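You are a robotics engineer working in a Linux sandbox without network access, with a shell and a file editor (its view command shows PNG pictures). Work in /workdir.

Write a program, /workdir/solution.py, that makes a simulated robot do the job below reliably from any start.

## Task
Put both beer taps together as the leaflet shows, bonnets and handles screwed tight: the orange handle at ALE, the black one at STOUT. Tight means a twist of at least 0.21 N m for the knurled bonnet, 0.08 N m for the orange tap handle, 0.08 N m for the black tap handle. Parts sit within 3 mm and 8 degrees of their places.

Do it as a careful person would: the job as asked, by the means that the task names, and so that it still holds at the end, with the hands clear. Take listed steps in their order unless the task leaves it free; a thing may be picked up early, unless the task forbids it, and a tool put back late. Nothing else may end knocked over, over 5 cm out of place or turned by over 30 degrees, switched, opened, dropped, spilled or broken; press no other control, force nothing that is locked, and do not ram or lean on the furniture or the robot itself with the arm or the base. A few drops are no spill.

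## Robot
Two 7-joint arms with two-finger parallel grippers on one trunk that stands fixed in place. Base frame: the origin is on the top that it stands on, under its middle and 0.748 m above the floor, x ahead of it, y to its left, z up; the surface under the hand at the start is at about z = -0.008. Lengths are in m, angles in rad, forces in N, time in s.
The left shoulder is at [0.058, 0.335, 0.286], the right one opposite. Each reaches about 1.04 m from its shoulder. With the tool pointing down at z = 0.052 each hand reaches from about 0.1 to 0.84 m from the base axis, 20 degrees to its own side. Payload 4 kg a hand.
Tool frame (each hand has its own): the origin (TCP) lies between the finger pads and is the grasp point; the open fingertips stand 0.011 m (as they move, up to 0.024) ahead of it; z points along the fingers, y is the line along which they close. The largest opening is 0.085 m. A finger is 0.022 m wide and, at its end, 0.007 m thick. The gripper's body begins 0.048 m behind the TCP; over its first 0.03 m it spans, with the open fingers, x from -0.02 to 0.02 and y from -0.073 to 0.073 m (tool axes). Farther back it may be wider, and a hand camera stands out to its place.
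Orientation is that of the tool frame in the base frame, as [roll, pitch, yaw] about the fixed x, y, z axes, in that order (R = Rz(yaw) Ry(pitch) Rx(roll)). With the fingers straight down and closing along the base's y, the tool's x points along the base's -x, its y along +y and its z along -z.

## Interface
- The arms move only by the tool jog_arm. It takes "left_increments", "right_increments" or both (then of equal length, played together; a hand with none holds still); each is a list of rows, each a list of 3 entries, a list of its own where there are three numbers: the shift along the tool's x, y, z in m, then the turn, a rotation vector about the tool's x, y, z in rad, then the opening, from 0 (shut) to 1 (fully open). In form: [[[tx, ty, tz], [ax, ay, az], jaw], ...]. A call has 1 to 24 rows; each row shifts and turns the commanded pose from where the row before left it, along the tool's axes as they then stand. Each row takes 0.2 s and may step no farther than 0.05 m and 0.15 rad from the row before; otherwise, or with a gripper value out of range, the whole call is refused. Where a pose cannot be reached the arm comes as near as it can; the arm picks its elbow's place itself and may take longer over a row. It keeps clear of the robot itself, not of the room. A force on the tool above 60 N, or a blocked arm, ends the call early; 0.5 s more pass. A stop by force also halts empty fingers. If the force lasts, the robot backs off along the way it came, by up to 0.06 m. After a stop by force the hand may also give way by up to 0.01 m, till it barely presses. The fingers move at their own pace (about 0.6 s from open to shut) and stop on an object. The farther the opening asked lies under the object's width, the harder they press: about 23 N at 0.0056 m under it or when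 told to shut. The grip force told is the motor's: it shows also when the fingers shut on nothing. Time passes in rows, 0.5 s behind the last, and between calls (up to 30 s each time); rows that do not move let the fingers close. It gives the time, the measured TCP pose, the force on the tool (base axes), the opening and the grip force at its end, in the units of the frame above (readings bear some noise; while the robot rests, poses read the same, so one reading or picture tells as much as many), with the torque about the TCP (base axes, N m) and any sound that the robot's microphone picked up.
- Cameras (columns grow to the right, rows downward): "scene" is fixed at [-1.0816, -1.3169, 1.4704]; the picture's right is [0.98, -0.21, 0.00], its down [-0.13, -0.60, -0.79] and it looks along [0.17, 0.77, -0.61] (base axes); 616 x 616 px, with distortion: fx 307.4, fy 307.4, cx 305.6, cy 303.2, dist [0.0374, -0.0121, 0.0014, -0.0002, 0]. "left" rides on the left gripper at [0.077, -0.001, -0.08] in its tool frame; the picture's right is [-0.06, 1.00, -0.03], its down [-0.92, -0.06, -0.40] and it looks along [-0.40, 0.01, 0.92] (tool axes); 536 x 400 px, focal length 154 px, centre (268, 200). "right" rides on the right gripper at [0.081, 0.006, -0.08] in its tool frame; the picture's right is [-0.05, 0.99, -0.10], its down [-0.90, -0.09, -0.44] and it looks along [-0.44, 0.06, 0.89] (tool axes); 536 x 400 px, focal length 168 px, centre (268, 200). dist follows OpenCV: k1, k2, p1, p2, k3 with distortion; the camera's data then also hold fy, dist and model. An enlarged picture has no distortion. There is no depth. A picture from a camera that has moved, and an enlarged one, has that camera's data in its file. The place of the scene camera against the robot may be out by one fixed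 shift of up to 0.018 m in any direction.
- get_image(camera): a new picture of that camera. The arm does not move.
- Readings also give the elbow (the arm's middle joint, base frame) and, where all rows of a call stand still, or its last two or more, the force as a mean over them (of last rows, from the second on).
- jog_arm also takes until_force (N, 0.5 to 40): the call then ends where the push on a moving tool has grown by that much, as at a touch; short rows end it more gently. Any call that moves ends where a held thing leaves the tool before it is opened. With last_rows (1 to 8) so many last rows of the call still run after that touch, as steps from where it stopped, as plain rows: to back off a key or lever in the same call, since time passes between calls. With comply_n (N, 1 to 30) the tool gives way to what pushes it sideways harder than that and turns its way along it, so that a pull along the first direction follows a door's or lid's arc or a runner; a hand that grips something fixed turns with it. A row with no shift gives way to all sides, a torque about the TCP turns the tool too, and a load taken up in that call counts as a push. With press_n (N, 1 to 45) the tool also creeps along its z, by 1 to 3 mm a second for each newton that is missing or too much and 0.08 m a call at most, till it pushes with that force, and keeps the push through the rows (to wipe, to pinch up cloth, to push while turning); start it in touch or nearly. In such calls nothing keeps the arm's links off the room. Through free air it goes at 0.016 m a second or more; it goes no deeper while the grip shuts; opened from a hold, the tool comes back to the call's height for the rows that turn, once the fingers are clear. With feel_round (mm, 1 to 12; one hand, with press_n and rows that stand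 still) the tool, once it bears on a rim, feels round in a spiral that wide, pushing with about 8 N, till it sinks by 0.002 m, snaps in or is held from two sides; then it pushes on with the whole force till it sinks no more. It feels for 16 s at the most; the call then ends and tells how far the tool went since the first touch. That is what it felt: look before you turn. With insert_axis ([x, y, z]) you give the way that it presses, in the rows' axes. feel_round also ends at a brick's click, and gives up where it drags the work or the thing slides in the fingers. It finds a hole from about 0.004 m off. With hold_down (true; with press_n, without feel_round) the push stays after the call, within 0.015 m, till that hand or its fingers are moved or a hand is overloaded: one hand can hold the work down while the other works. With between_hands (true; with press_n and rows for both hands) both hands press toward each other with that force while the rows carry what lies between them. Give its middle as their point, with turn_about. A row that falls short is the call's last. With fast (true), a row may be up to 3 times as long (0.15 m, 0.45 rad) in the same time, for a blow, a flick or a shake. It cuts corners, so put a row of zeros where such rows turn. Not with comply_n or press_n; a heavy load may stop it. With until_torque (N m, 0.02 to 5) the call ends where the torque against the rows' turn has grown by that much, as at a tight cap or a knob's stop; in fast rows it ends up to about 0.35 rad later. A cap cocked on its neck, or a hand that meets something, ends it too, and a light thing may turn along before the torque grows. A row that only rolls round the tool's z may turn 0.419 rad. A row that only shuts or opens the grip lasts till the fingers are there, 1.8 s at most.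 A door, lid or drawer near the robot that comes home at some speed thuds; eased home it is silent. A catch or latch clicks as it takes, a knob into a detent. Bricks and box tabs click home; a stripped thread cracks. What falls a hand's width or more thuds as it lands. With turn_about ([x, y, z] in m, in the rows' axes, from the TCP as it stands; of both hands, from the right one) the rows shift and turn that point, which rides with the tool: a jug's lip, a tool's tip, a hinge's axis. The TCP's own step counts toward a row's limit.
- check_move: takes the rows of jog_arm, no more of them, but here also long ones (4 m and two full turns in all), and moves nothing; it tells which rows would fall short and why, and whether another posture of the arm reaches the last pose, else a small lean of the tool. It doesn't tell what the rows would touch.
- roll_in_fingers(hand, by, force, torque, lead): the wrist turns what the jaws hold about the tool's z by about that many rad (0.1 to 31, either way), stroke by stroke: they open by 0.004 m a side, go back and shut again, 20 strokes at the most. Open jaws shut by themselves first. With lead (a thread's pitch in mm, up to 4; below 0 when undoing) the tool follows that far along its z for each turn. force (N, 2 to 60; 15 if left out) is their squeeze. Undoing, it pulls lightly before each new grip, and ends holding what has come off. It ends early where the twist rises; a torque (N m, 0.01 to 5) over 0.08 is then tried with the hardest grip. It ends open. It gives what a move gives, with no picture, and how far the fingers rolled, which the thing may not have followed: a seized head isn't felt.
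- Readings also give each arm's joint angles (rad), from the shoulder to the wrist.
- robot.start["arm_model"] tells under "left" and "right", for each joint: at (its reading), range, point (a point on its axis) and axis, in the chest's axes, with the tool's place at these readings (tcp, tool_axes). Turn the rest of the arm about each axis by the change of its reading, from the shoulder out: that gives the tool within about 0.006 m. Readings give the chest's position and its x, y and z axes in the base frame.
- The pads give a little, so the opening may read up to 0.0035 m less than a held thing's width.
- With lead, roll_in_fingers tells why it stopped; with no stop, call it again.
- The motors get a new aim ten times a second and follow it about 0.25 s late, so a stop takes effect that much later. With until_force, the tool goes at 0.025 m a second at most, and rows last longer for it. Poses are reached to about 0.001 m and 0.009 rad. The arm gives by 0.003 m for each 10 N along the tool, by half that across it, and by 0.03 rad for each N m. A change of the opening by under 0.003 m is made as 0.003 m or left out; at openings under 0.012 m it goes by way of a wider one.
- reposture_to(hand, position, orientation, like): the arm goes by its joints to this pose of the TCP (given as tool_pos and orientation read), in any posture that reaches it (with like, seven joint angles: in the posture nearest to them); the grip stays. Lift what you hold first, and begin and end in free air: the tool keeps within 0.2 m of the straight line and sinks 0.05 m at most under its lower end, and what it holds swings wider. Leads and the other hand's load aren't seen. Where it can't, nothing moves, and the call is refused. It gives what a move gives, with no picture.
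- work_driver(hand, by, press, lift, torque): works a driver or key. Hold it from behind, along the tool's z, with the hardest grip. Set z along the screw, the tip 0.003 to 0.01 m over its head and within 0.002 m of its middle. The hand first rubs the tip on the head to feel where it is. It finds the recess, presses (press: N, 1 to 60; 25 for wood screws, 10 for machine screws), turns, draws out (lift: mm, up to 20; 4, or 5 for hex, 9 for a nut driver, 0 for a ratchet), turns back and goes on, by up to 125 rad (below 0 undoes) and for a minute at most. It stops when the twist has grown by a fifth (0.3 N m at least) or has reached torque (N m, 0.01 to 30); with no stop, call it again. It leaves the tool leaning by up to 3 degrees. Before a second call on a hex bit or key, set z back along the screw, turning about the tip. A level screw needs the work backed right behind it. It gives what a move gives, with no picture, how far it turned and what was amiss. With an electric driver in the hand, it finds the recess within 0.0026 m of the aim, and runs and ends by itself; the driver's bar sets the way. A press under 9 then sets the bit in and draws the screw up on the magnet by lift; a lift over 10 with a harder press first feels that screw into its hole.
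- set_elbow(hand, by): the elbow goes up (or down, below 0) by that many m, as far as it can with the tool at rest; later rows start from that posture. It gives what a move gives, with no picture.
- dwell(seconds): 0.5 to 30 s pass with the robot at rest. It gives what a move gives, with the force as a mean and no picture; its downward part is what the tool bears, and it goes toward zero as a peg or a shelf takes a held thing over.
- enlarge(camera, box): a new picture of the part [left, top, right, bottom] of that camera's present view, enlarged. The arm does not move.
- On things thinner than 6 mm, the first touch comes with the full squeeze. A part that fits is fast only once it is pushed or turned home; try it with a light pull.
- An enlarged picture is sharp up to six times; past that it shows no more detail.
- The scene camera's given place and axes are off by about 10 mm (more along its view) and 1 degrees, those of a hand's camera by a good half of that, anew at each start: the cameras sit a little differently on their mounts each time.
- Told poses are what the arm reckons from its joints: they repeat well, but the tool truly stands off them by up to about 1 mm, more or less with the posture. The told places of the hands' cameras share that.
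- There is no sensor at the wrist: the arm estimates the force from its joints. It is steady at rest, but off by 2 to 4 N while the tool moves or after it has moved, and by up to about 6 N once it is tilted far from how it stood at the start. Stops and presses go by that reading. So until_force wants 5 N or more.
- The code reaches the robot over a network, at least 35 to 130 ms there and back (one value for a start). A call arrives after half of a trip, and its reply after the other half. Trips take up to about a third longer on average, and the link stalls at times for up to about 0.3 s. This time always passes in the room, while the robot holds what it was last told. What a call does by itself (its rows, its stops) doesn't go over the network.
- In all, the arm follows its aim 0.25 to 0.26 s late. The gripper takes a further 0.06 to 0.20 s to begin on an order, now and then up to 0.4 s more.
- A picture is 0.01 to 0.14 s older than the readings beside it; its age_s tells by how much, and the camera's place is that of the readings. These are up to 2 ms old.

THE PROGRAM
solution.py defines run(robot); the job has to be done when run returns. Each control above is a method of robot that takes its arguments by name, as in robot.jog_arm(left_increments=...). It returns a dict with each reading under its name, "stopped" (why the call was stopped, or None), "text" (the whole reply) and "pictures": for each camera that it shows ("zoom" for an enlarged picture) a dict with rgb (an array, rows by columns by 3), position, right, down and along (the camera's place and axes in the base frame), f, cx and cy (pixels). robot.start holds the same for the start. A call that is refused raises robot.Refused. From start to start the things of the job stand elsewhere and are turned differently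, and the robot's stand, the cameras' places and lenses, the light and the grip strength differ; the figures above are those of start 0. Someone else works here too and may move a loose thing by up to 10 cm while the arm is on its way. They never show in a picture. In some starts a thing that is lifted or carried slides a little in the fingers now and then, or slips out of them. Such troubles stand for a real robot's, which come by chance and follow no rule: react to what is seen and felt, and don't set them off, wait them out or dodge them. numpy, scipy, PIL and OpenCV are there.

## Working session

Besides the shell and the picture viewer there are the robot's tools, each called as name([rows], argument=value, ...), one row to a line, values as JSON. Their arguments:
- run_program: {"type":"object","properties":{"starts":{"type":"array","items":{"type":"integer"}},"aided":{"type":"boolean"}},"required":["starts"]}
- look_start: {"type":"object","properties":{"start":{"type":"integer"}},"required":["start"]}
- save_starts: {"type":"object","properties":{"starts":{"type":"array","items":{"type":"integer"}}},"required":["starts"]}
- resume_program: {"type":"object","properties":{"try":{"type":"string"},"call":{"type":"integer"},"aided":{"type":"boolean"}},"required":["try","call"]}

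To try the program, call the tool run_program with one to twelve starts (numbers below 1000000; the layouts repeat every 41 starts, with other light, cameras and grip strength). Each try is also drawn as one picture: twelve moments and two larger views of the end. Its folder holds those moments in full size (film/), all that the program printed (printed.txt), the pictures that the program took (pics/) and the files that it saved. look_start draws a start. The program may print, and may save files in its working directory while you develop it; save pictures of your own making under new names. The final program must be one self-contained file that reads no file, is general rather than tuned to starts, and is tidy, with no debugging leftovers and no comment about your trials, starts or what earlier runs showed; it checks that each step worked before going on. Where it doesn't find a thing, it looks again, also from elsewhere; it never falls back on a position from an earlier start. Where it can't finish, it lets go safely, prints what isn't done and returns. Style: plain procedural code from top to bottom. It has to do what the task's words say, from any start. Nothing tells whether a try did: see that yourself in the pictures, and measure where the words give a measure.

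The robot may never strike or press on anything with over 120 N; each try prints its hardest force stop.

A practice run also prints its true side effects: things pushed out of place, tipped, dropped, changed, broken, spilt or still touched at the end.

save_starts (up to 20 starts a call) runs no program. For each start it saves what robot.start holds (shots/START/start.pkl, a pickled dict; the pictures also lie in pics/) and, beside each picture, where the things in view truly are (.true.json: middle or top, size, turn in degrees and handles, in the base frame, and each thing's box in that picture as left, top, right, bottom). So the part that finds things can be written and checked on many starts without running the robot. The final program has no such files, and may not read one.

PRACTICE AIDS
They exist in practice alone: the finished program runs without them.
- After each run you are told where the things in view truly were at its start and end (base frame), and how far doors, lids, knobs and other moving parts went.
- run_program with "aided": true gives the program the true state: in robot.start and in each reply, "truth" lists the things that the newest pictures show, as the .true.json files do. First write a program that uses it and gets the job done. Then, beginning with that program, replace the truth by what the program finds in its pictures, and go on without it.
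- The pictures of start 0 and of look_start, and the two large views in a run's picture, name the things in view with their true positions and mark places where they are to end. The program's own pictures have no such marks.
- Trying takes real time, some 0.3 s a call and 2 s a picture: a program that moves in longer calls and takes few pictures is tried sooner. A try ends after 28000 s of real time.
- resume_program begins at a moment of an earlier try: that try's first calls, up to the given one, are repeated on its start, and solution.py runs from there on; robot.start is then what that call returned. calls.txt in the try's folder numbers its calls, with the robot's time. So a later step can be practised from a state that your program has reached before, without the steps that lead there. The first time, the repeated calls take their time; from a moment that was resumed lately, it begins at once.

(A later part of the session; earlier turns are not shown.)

```bash
cd /workdir && ls src dev && wc -l src/*
```

```text
dev:
_left.py
_max.py
_state.py
build.sh
c1.py
c2.py
c3.py
drop.py
e.py
e1.py
e2.py
e3.py
e4.py
e5.py
e6.py
e7.py
e8.py
e9.py
ed.py
full.py
g.py
lab.py
lib0.py
loads.pkl
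log.sh
map_101.pkl
map_102.pkl
map_104.pkl
map_111.pkl
map_112.pkl
map_114.pkl
map_118.pkl
map_119.pkl
map_121.pkl
map_82.pkl
map_83.pkl
map_85.pkl
map_86.pkl
map_90.pkl
mos.py
mpics.py
off.py
one.py
par.sh
pics.py
q.py
q1.py
q2.py
qcal.py
qfind.py
qfing.py
qline.py
qload.py
qplan.py
qprep.py
qstuck.py
qsurvey.py
rises.py
scores.py
spy.py
state.py
sum.sh
t1.py
t2.py
t3.py
t4.py
t5.py
tune.py
util.py
x0.py

src:
a_head.py
b_shapes.py
c_arms.py
d_vision.py
e_look.py
f_find.py
g_scene.py
h_grip.py
i_fit.py
y_job.py
  131 src/a_head.py
  200 src/b_shapes.py
  264 src/c_arms.py
  170 src/d_vision.py
   85 src/e_look.py
  237 src/f_find.py
  154 src/g_scene.py
  398 src/h_grip.py
  202 src/i_fit.py
   54 src/y_job.py
 1895 total
```

```bash
cd /workdir && cat src/i_fit.py src/y_job.py
```

```text
# ---------------------------------------------------------------- fitting parts on a tap

# The twist, in N m, that counts as tight, and the threads' pitch in mm.
TIGHT = {"bonnet": 0.21, "orange handle": 0.08, "black handle": 0.08}
PITCH = 1.5
SEATED = 2.8 * MM


def end_of(part, way):
    return part.pose[0] + way * HALF_HEIGHT[part.kind] * part.size * part.pose[1][:, 2]


def rise(tap, part):
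    """How far a part stands over its place on a tap."""
    return part.pose[0][2] - tap.pose[0][2] - HOME[part.kind] * tap.size


def line_up(job, arm, tap, aside):
    """Holds a part's lower end just over the neck or stem, by a picture that shows both."""
    def over(target, height):
        mouth = end_of(target, 1) if target.kind == "lever" else target.pose[0]
        middle = mouth + (height + HALF_HEIGHT[arm.load.kind] * job.size) * Z
        return compose((middle, heading), invert(arm.load.pose))

    target, heading = tap.parts.get("lever", tap), heading_over(job, arm, tap, arm.load)
    if heading is None or not travel(job, arm, over(target, 0.035), [over(target, 0)]):
        return False
    view = snap_at(job, arm, carried(job, arm), 0.03)
    if not still_holds(job, arm) or not see_load(job, arm, view):
        return False
    found = fit(target, [view], 0.002, [0.002, 0.002, 0, 0.004, 0.004, 0, 0],
                scenery(job, target) + solids_of(carried(job, arm)))
    if found.score < 0.35 or length(found.pose[0] - target.pose[0]) > 3 * MM:
        found = target
    goal = over(found, 0.003)
    settle(job, arm, shifted(goal, goal[1] @ aside * [1, 1, 0]), end_of(arm.load, -1))
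    return still_holds(job, arm)


def twist(job, arm, angles, **options):
    """Turns a hand clockwise about its load's upright axis, through these angles, as far as it has room."""
    middle, (place, axes) = compose(arm.aim, arm.load.pose)[0], arm.aim
    poses = [(middle + one @ (place - middle), one @ axes) for one in turn(-np.array(angles)[:, None] * Z)]
    room = clearance(arm.hand, scenery(job), *stacked(poses), finger_gap(job, arm))
    jog(job, arm, poses[:np.cumprod(room > 0).sum()], **options)


def find_slot(job, arm, tap):
    """Turns a lever to and fro under a light push. True once its tang has dropped into the slot."""
    way = -np.copysign(0.4, wrist_roll(job, arm))
    for by in (-0.4 * way, 0.8 * way, -1.2 * way) + (way,) * 9:
        if not still_holds(job, arm) or rise(tap, carried(job, arm)) > 0.016:
            return False
        if rise(tap, carried(job, arm)) < 5 * MM:
            return True
        twist(job, arm, np.linspace(0, by, 12), press_n=5, insert_axis=(-Z @ arm.aim[1]).tolist())
    return False


def lower(job, arm, tap):
    """Lowers a lined-up part into the neck or over the stem. Lifts it again if it won't go."""
    def sink():
        depth = rise(tap, carried(job, arm)) + 1.5 * MM
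        move(job, arm, shifted(arm.aim, -depth * Z), 0.002, until_force=6)

    start = tool_pose(job, arm)[0][2]
    sink()
    if still_holds(job, arm) and start - tool_pose(job, arm)[0][2] > 7 * MM:
        if arm.load.kind != "lever" or rise(tap, carried(job, arm)) < SEATED:
            return True
        if find_slot(job, arm, tap):
            sink()
            return True
    move(job, arm, shifted(arm.aim, (start + 0.02 - arm.aim[0][2]) * Z), 0.006)
    return False


def put_on(job, arm, tap):
    """Puts a part on a tap, trying a little aside if it catches, and lets go. False if it didn't go on."""
    for x, y in ((0, 0), (0, 0), (1, 0), (-1, 0), (0, 1), (0, -1), (2, 0), (-2, 0)):
        if not still_holds(job, arm) or not line_up(job, arm, tap, np.array([x, y, 0]) * MM):
            return False
        if lower(job, arm, tap):
            if arm.load.kind in TIGHT and angle(arm.aim[1][:, 2], -Z) < 0.1 and rise(tap, carried(job, arm)) < 0.009:
                start_thread(job, arm)
            let_go(job, arm)
            return True
    return False


def start_thread(job, arm):
    """One long turn of the wrist under a light push."""
    angles = np.arange(0, min(2.7 - wrist_roll(job, arm), 5.2), 0.22)
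    if len(angles) > 1:
        twist(job, arm, angles, press_n=4, until_torque=0.25)


def see_on_tap(job, arm, tap, kind):
    """The part as it sits on a tap, home or higher up; None if it isn't there."""
    home = Record(kind=kind, size=job.size, pose=shifted(tap.pose, HOME[kind] * job.size * Z))
    standing_in = placed(home, shifted(home.pose, 0.006 * Z))
    job.things.append(standing_in)
    views = close_views(job, arm, standing_in, 0.7, 0.025)
    forget(job, standing_in)
    fits = []
    for lift in np.arange(0, 0.036, 0.005):
        fits.append(fit(placed(home, shifted(home.pose, lift * Z)), views, 0.003,
                        [0.002, 0.002, 0.004, 0.05, 0.05, 0, 0], scenery(job)))
    found = best_of(fits)
    return found if found.score > LEAST_SCORE[kind] and rise(tap, found) > -3.5 * MM else None


def grip_on_tap(job, arm, part):
    """Takes a part that sits on a tap from straight above, with the wrist wound back."""
    at, width, depth, _ = np.array(HOLDS[part.kind][0]) * job.size
    place = part.pose[0] + at * part.pose[1][:, 2] + (fingertip(width) - depth) * Z
    return any(grasp(job, arm, part, Record(pose=(place, rolled(arm.hand, place, -Z, roll)), width=width,
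                                            gap=width + 0.012, way=Z)) for roll in (-2.6, -1.6, 0.0))


def roll_part(job, arm, by, torque):
    job.reading = job.robot.roll_in_fingers(hand=arm.hand, by=by, force=20, torque=torque,
                                            lead=float(np.copysign(PITCH, by)))
    arm.aim, arm.gap = tool_pose(job, arm), finger_gap(job, arm)
    return job.reading["stopped"]


def tighten(job, arm):
    """Turns a part against its seat in short pulls. Gives the twist that it has borne twice.

    The twist is read at rest, as the drop in the wrist's moment when the fingers open.
    """
    def roll(*angles):
        jog(job, arm, [(arm.aim[0], arm.aim[1] @ turn(by * Z)) for by in angles])
        return job.reading[arm.hand + "_moment"][2]

    need, borne = TIGHT[arm.load.kind], [0]
    roll(*np.arange(0, min(0.5 - wrist_roll(job, arm), 0) - 0.1, -0.3))
    for pulls in range(22):
        arm.gap = 0
        held = roll(0, min(0.05 + need / 4 + 0.01 * pulls, 0.105))
        arm.gap = arm.load.width + 0.007
        borne = sorted(borne + [held - roll(0)])
        if borne[-2] > need + (0.04 if pulls < 12 else 0) or (pulls > 6 and borne[-1] < 0.6 * need):
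            break
    return borne[-2]


def screw_home(job, arm, tap, part):
    """Screws a part down till it is tight, and sees that it is home; a cocked one is undone first."""
    kind, cocked = part.kind, False
    for attempt in range(4):
        job.things.append(part)
        gripped = grip_on_tap(job, arm, part)
        forget(job, part)
        borne = 0
        if gripped and cocked:
            roll_part(job, arm, -9, 0.4)
        elif gripped:
            start_thread(job, arm)
            if any(roll_part(job, arm, 10, TIGHT[kind] + 0.05) for _ in range(3)) or attempt:
                borne = tighten(job, arm)
        if gripped:
            let_go(job, arm)
        part = see_on_tap(job, arm, tap, kind)
        if not part:
            return None
        part.borne, home = borne, rise(tap, part) < SEATED
        if home and borne > TIGHT[kind] * (0.7 if attempt else 1):
            return part
        cocked = borne > 0.7 * TIGHT[kind] and not home and attempt < 2
    job.things.append(part)
    tap.jammed = True
    return None


def install(job, tap, kind):
    """Fetches a part and fits it on a tap, again if need be, till it is seen to be home."""
    for attempt in range(12):
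        arm = fetch(job, tap, kind, attempt)
        if not arm:
            continue
        went_on = put_on(job, arm, tap)
        place, part = arm.aim[0], None
        if went_on or not still_holds(job, arm):
            part = see_on_tap(job, arm, tap, kind)
        if part and kind in TIGHT and rise(tap, part) < 0.01:
            part = screw_home(job, arm, tap, part)
        if tap.jammed:
            return False
        if still_holds(job, arm):
            tidy_up(job, arm)
        elif not part:
            look_near(job, arm, place)
        else:
            job.things.append(part)
            if rise(tap, part) < SEATED and angle(part.pose[1][:, 2], Z) < np.radians(7):
                tap.parts[kind] = part
                return True
    return False


# ---------------------------------------------------------------- the job

STEPS = ("lever", "washer", "bonnet", "collar", "handle")


def new_job(robot):
    job = Record(robot=robot, reading=robot.start, arms={}, things=[], fixed=list(ROBOT_BODY),
                 keep_out=[], taps=[], failed_grips=[], looked_under=[], empty_places=[], wanted=None)
    for hand in HANDS:
        arm = job.arms[hand] = Record(hand=hand, gap=WIDEST, load=None, parked=False)
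        arm.aim = tool_pose(job, arm)
        picture = robot.start["pictures"][hand]
        told = compose(invert(arm.aim), camera_pose(picture))
        arm.lens = Record(told=told, pose=told, f=picture["f"],
                          frame=np.array(picture["rgb"].shape[1::-1], float))
    job.first_views = [view_of(job, arm, robot.start["pictures"][hand]) for hand, arm in job.arms.items()]
    return job


def assemble(job):
    """Follows the leaflet, each step on both taps, and stops at the first part that won't go on."""
    for step, tap in product(STEPS, job.taps):
        if not install(job, tap, tap.handle if step == "handle" else step):
            return


def stand_clear(job):
    for arm in job.arms.values():
        if still_holds(job, arm):
            lay_down(job, arm)
        if not arm.parked and not travel(job, arm, ready_pose(arm)):
            move(job, arm, shifted(arm.aim, max(0.35 - arm.aim[0][2], 0) * Z), 0.02)


def report(job):
    if not job.taps:
        print("Not done: the stand with the taps was not found.")
    for tap in job.taps:
        missing = STEPS[len(tap.parts):]
        print(f"Not done at {tap.name}: {', '.join(missing)}." if missing else f"{tap.name} is put together.")
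        for kind, part in tap.parts.items():
            if kind in TIGHT and part.borne < TIGHT[kind]:
                print(f"Not sure to be tight: the {kind} at {tap.name}; the fingers slip at {part.borne:.2f} N m.")


def run(robot):
    job = new_job(robot)
    try:
        if learn_bench(job):
            assemble(job)
    except robot.Refused as refusal:
        print("The robot refused a move:", refusal)
    stand_clear(job)
    report(job)
```

```bash
cd /workdir && cat src/a_head.py src/b_shapes.py
```

```text
"""Puts two beer taps together: levers, washers, bonnets, collars, then handles.

Things are found by fitting their outlines to the edges in the hand cameras'
pictures. Lengths are in m unless a table says mm; a pose is (position, axes).
"""
from functools import lru_cache
from itertools import islice, product
from types import SimpleNamespace as Record

import cv2
import numpy as np
from scipy.fft import fft2, ifft2
from scipy.optimize import least_squares
from scipy.spatial.transform import Rotation

MM = 0.001
X, Y, Z = np.eye(3)
HANDS = ("left", "right")
SIDE = {"left": 1, "right": -1}
OTHER = {"left": "right", "right": "left"}
DOWN = np.diag([-1.0, 1.0, -1.0])
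WIDEST = 0.085


# ---------------------------------------------------------------- geometry

def unit(v):
    return v / np.maximum(np.linalg.norm(v, axis=-1, keepdims=True), 1e-12)


def length(v):
    return np.linalg.norm(v, axis=-1)


def turn(vector):
    return Rotation.from_rotvec(vector).as_matrix()


def turn_between(axes, other):
    """The rotation vector, in the first axes, that leads to the other axes."""
    return Rotation.from_matrix(axes.T @ other).as_rotvec()


def angle(a, b):
    return np.arctan2(length(np.cross(a, b)), np.sum(a * b, axis=-1))


def angle_about(axis, a, b):
    return np.arctan2(np.sum(np.cross(a, b) * axis, axis=-1), np.sum(a * b, axis=-1))


def swing(a, b):
    """The shortest rotation from one direction to another."""
    axis = np.cross(a, b)
    if length(axis) < 1e-9:
        axis = np.cross(a, X if abs(a[0]) < 0.9 else Y)
    return turn(unit(axis) * angle(a, b))


def compose(a, b):
    return a[0] + a[1] @ b[0], a[1] @ b[1]


def invert(a):
    return -a[1].T @ a[0], a[1].T


def shifted(pose, by):
    return pose[0] + by, pose[1]


def placed(thing, pose):
    return Record(**{**vars(thing), "pose": pose})


def among(thing, things):
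    return any(thing is other for other in things)


def box(pose, low, high, size=MM):
    """A solid is (middle, axes, half sizes, whether it is a cylinder)."""
    low, high = np.array(low) * size, np.array(high) * size
    return pose[0] + pose[1] @ (low + high) / 2, pose[1], np.abs(high - low) / 2, False


def rod(pose, start, end, radius, size=MM):
    a, b = (pose[0] + pose[1] @ np.array(p) * size for p in (start, end))
    half = np.array([radius * size, radius * size, length(b - a) / 2])
    return (a + b) / 2, swing(Z, unit(b - a)), half, True


def distance(solids, points, limit=0.03):
    """Signed distance from each point to the nearest solid, up to a limit."""
    flat = points.reshape(-1, 3)
    best = np.full(len(flat), limit)
    low, high = flat.min(axis=0, initial=9), flat.max(axis=0, initial=-9)
    for middle, axes, half, is_round in solids:
        extent = np.abs(axes) @ half + limit
        if np.any(middle + extent < low) or np.any(middle - extent > high):
            continue
        near = np.flatnonzero(np.abs(flat[:, 2] - middle[2]) < extent[2])
        for k in (0, 1):
            near = near[np.abs(flat[near, k] - middle[k]) < extent[k]]
        local = np.abs((flat[near] - middle) @ axes)
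        out = local - half
        if is_round:
            out[:, 0] = np.hypot(local[:, 0], local[:, 1]) - half[0]
            out[:, 1] = -1
        found = length(np.maximum(out, 0)) + np.minimum(out.max(axis=1), 0)
        best[near] = np.minimum(best[near], found)
    return best.reshape(points.shape[:-1])


def hidden(solids, eye, points):
    """For each point, whether a solid lies between it and the eye."""
    if not solids:
        return np.zeros(len(points), bool)
    middle, axes, half, is_round = (np.array(column) for column in zip(*solids))
    start = np.einsum("si,sij->sj", eye - middle, axes)[:, None]
    ray = (points - eye) @ axes + 1e-12
    a, b = (-half[:, None] - start) / ray, (half[:, None] - start) / ray
    enter, leave = np.minimum(a, b).max(axis=2), np.maximum(a, b).min(axis=2)
    square = np.sum(ray[..., :2] ** 2, axis=2)
    nearest = -np.sum(ray[..., :2] * start[..., :2], axis=2) / square
    chord = nearest ** 2 - (np.sum(start[..., :2] ** 2, axis=2) - half[:, :1] ** 2) / square
    chord = np.where(is_round[:, None], np.sqrt(np.maximum(chord, 0)), np.inf)
    enter, leave = np.maximum(enter, nearest - chord), np.minimum(leave, nearest + chord)
    short_of = 1 - 3 * MM / length(points - eye)
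    return np.any((enter > 0) & (enter < np.minimum(leave, short_of)), axis=0)


# ---------------------------------------------------------------- shapes, in mm

# Cross sections (radius, height) of the turned parts, about their middles, as fitted.
HANDLE = [(0.1, 52.5), (6.2, 52.5), (12.9, 43.2), (13.3, 41.5), (13.1, 30.0), (8.6, -24.0),
          (9.5, -35.2), (9.4, -35.22), (9.4, -52.5), (4.1, -52.5)]
SECTION = {
    "lever": [(0.1, 30.0), (3.9, 30.0), (3.9, -6.0), (6.8, -11.5), (0.1, -18.3)],
    "washer": [(4.45, -2.5), (4.45, 2.5), (9.87, 2.5), (9.87, -2.5)],
    "bonnet": [(4.85, 8.5), (14.2, 8.5), (14.75, 6.2), (14.75, -8.5), (10.5, -8.5)],
    "collar": [(4.45, -5.0), (4.45, 5.0), (9.07, 5.0), (9.07, -5.0)],
    "orange handle": HANDLE,
    "black handle": HANDLE,
}
HALF_HEIGHT = {kind: max(z for _, z in section) for kind, section in SECTION.items()}
RADIUS = {kind: max(r for r, _ in section) for kind, section in SECTION.items()}
HANDLES = ("orange handle", "black handle")
RINGS = ("washer", "bonnet", "collar")

# The stand's axes: origin in the middle of its label, x toward the back plate.
PLATE = 5.0
NECKS = np.array([(67.3, 58.0, 84.7), (67.3, -58.0, 84.7)])

# A drying board's axes: origin in the middle of its top, x along its length.
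BOARD = 18.0
BOARD_SEAT = {"lever": np.array([-45.0, 30.0, 18.6]), "washer": np.array([-55.0, -30.0, 10.0])}

# The edges that a finger's pad shows to its own camera when the hand is wide open, in tool axes.
PAD_EDGES = [((11.5, 43.8, -26), (11.5, 43.8, 6)), ((11.5, 49.1, -26), (11.5, 49.1, -2)),
             ((11.5, 43.8, -27), (11.5, 49.1, -27)), ((11.5, 42, 7.1), (11.5, 48.7, 7.1)),
             ((-5.5, 42.6, 10.6), (6.5, 42.6, 10.6)), ((-10, 42.6, -25), (-10, 42.6, 6))]

BASE = np.zeros(3), np.eye(3)
LEVER_CORE = [rod(BASE, (0, 0, -8), (0, 0, 28.8), 3.7, 1), box(BASE, (-5.6, -1.8, -29.8), (5.6, 1.8, -12), 1)]
ROBOT_BODY = [rod(BASE, (0, 0, -20), (0, 0, 55), 55), box(BASE, (-120, -35, 40), (72, 35, 80)),
              rod(BASE, (0, 0, 60), (-150, 0, 720), 32), box(BASE, (-180, -70, 720), (-30, 70, 880)),
              *(rod(BASE, (60, y, 0), (60, y, 345), 56) for y in (330, -330)),
              *(box(BASE, (8, y - 52, -20), (112, y + 52, 5)) for y in (330, -330))]


def rectangle(x0, x1, y0, y1, z, step=3.0):
    """Points and tangents along a level rectangle's sides, short of the corners."""
    corners = np.array([(x0, y0, z), (x1, y0, z), (x1, y1, z), (x0, y1, z)], float)
    return joined([line(a, b, step, 4.0) for a, b in zip(corners, np.roll(corners, -1, axis=0))])


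def line(a, b, step, inset=0.0):
    a, b = np.array(a, float), np.array(b, float)
    along = np.linspace(inset, length(b - a) - inset, max(int(length(b - a) / step), 2))
    return a + along[:, None] * unit(b - a), np.tile(unit(b - a), (len(along), 1))


def circle(radius, height, count=48):
    around = np.arange(count) * 2 * np.pi / count
    cos, sin = np.cos(around)[:, None], np.sin(around)[:, None]
    return radius * (cos * X + sin * Y) + height * Z, cos * Y - sin * X


def joined(curves):
    return tuple(np.vstack(column) for column in zip(*curves))


def turned_outline(section, eye):
    """The rims and flanks of a turned part that show from the eye."""
    corners = np.array(section)
    sides = np.roll(corners, -1, axis=0) - corners
    normals = unit(sides[:, ::-1] * [-1, 1])
    step = max(1.0, np.ptp(corners[:, 1]) / 55)
    away, bearing = np.hypot(eye[0], eye[1]) + 1e-6, np.arctan2(eye[1], eye[0])
    curves = []
    for k, (radius, height) in enumerate(corners):
        faces = [n for n in (normals[k - 1], normals[k]) if n[0] > -0.5]
        if normals[k - 1] @ normals[k] < 0.85 and radius > 1:
            points, tangents = circle(radius, height, max(int(5 * radius / step), 28))
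            outward = (points[:, :2] @ eye[:2]) / radius - radius
            shows = np.any([n[0] * outward + n[1] * (eye[2] - height) > 0 for n in faces], axis=0)
            curves.append((points[shows], tangents[shows]))
        if normals[k, 0] > 0.3:
            cos = (radius - normals[k, 1] / normals[k, 0] * (eye[2] - height)) / away
            count = round(length(sides[k]) / step * away / length(eye))
            if abs(cos) < 0.97 and count:
                flank = corners[k] + (np.arange(count)[:, None] + 0.5) / count * sides[k]
                for around in (bearing - np.arccos(cos), bearing + np.arccos(cos)):
                    plane = np.array([(np.cos(around), np.sin(around), 0), Z])
                    curves.append((flank @ plane, np.tile(unit(sides[k]) @ plane, (count, 1))))
    return joined(curves)


def lever_outline(eye):
    """What shows of a lever's top face, stem, ball and flat tang."""
    middle, side = -11.5 * Z, 3.9 * unit(np.cross(Z, eye))
    rim, tangents = (part @ swing(Z, unit(eye - middle)).T for part in circle(6.8, 0, 32))
    tang = np.array([(5.8, 2, -30), (-5.8, 2, -30), (-5.8, -2, -30), (5.8, -2, -30)])
    points, tangents = joined([
        circle(3, 30, 28), (middle + rim, tangents),
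        *(line(way * side - 5 * Z, way * side + 28 * Z, 1.6 / max(np.sin(angle(eye, Z)), 0.1)) for way in (1, -1)),
        *(line(a, b, 1.1, 0.7) for a, b in zip(tang, np.roll(tang, 1, axis=0))),
        *(line(a, a + 9 * Z, 1.6, 0.7) for a in tang)])
    sight = unit(points - eye)
    behind_ball = (length(np.cross(sight, middle - eye)) < 6.6) & (length(points - eye) > length(middle - eye))
    shows = ~behind_ball & ~hidden(LEVER_CORE, eye, points)
    return points[shows], tangents[shows]


def outline(kind, eye):
    """Points and tangents of the edges that a thing shows to an eye, in its own axes."""
    if kind == "label":
        return joined([rectangle(-12.5, 12.5, y, y + 75.8, 0, 2) for y in (-96, 20.2)])
    if kind == "stand":
        return joined([rectangle(-17, 137, -108.5, 108.5, 0), rectangle(118.5, 127.5, -100, 100, 88)])
    if kind == "board":
        return rectangle(-85, 85, -60, 60, 0)
    if kind == "leaflet":
        corners = [(-98, -213, 0), (-98, 213, 0), (57, 213, 268), (57, -213, 268)]
        return joined([line(a, b, 10, 8) for a, b in zip(corners, np.roll(corners, -1, axis=0))])
    if kind == "fingers":
        return joined([line(*np.multiply(ends, (1, side, 1)), 1, 0.8) for ends in PAD_EDGES for side in (1, -1)])
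    if kind == "neck":
        return joined([circle(9.75, 0), circle(7.12, 0)])
    return lever_outline(eye) if kind == "lever" else turned_outline(SECTION[kind], eye)


def solids_of(thing):
    """The room that a thing takes up."""
    boxes, rods = [], []
    if thing.kind == "leaflet":
        sheet = compose(thing.pose, (-98 * thing.size * X, turn(0.524 * Y)))
        return [box(sheet, (-1, -215, 0), (50, 215, 311), thing.size),
                box(thing.pose, (-30, -215, 0), (98, 215, 115), thing.size)]
    if thing.kind == "stand":
        boxes = [((-17, -108.5, -PLATE), (137, 108.5, 0)), ((118.5, -100, 0), (127.5, 100, 88))]
        for x, y, z in NECKS:
            rods += [((44, y, 62), (118, y, 62), 13), ((97, y, 62), (118, y, 62), 18),
                     ((110, y, 62), (118, y, 62), 22), ((x, y, 62), (x, y, z), 10),
                     ((54, y, 52), (35, y, 35), 6), ((35, y, 38), (34, y, 12), 6)]
    elif thing.kind == "board":
        boxes = [((-85, -60, -BOARD), (85, 60, 0))]
        rods = [((40, 30, 0), (40, 30, 12), 3.6), ((-55, -30, 0), (-55, -30, 7.4), 7)]
    elif thing.kind == "lever":
        boxes = [((-6, -2, -30), (6, 2, -15))]
        rods = [((0, 0, -6), (0, 0, 30), 4), ((0, 0, -15), (0, 0, -7), 6.6)]
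    elif thing.kind in HANDLES:
        rods = [((0, 0, -52.5), (0, 0, -12), 9.3), ((0, 0, -12), (0, 0, 15), 11.2),
                ((0, 0, 15), (0, 0, 51), 13.3)]
    else:
        half = HALF_HEIGHT[thing.kind]
        rods = [((0, 0, -half), (0, 0, half), RADIUS[thing.kind])]
    return ([box(thing.pose, *corners, thing.size) for corners in boxes]
            + [rod(thing.pose, *ends, thing.size) for ends in rods])


def slab(top):
    return box(BASE, (-1, -1.5, -0.1), (1.5, 1.5, top), 1)


def spine(part):
    """Points along a part's axis, and the radius of the balls about them that fill it."""
    radius = min(RADIUS[part.kind], HALF_HEIGHT[part.kind]) * part.size
    reach = HALF_HEIGHT[part.kind] * part.size - radius
    return part.pose[0] + np.linspace(-reach, reach, 7)[:, None] * part.pose[1][:, 2], radius


def fingertip(gap):
    """How far the fingertips stand ahead of the TCP."""
    return np.interp(gap, [0, 0.017, 0.034, 0.043, 0.06, 0.085],
                     [0.024, 0.0242, 0.0231, 0.0221, 0.0191, 0.0112])


def finger_boxes(gap):
    face, tip = gap / 2 / MM, fingertip(gap) / MM
    one = [((-11, face, tip - 38), (11, face + 7, tip)),
           ((-9, face + 7, tip - 38), (9, face + 14, tip - 7)),
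           ((-16, face, tip - 55), (16, face + 20, tip - 38)),
           ((-12, face + 20, tip - 55), (12, face + 35, tip - 44)),
           ((-20, face, -48), (20, face / 2 + 55, tip - 55))]
    return [np.array(corners) * [1, side, 1] for corners in one for side in (1, -1)]


HAND_BOXES = [((-20, -70, -92), (20, 70, -48)), ((37, -22, -122), (108, 22, -68)),
              ((-56, -20, -116), (-30, 20, -74)), ((35, -48, -162), (78, 48, -132))]


def hand_solids(pose, gap):
    return ([box(pose, *corners) for corners in finger_boxes(gap) + HAND_BOXES]
            + [rod(pose, (0, 0, -92), (0, 0, -350), 45)])


@lru_cache(64)
def hand_balls(gap):
    """Balls (x, y, z, radius), in m and tool axes, along the hand's edges."""
    balls = []
    for k, corners in enumerate(finger_boxes(gap) + HAND_BOXES):
        step, radius = (5.6, 0) if k < 4 else (12, 1) if k < 8 else (20, 4)
        ticks = [np.linspace(a, b, int(abs(b - a) / step) + 2) for a, b in zip(*corners)]
        grid = np.stack(np.meshgrid(*ticks), axis=-1).reshape(-1, 3)
        on_face = np.isclose(grid, corners[0]) | np.isclose(grid, corners[1])
        grid = grid[(on_face.sum(axis=1) > 1) | np.isclose(grid[:, 2], corners[1][2])]
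        balls.append(np.column_stack([grid, np.full(len(grid), radius)]))
    return np.vstack(balls) * MM
```

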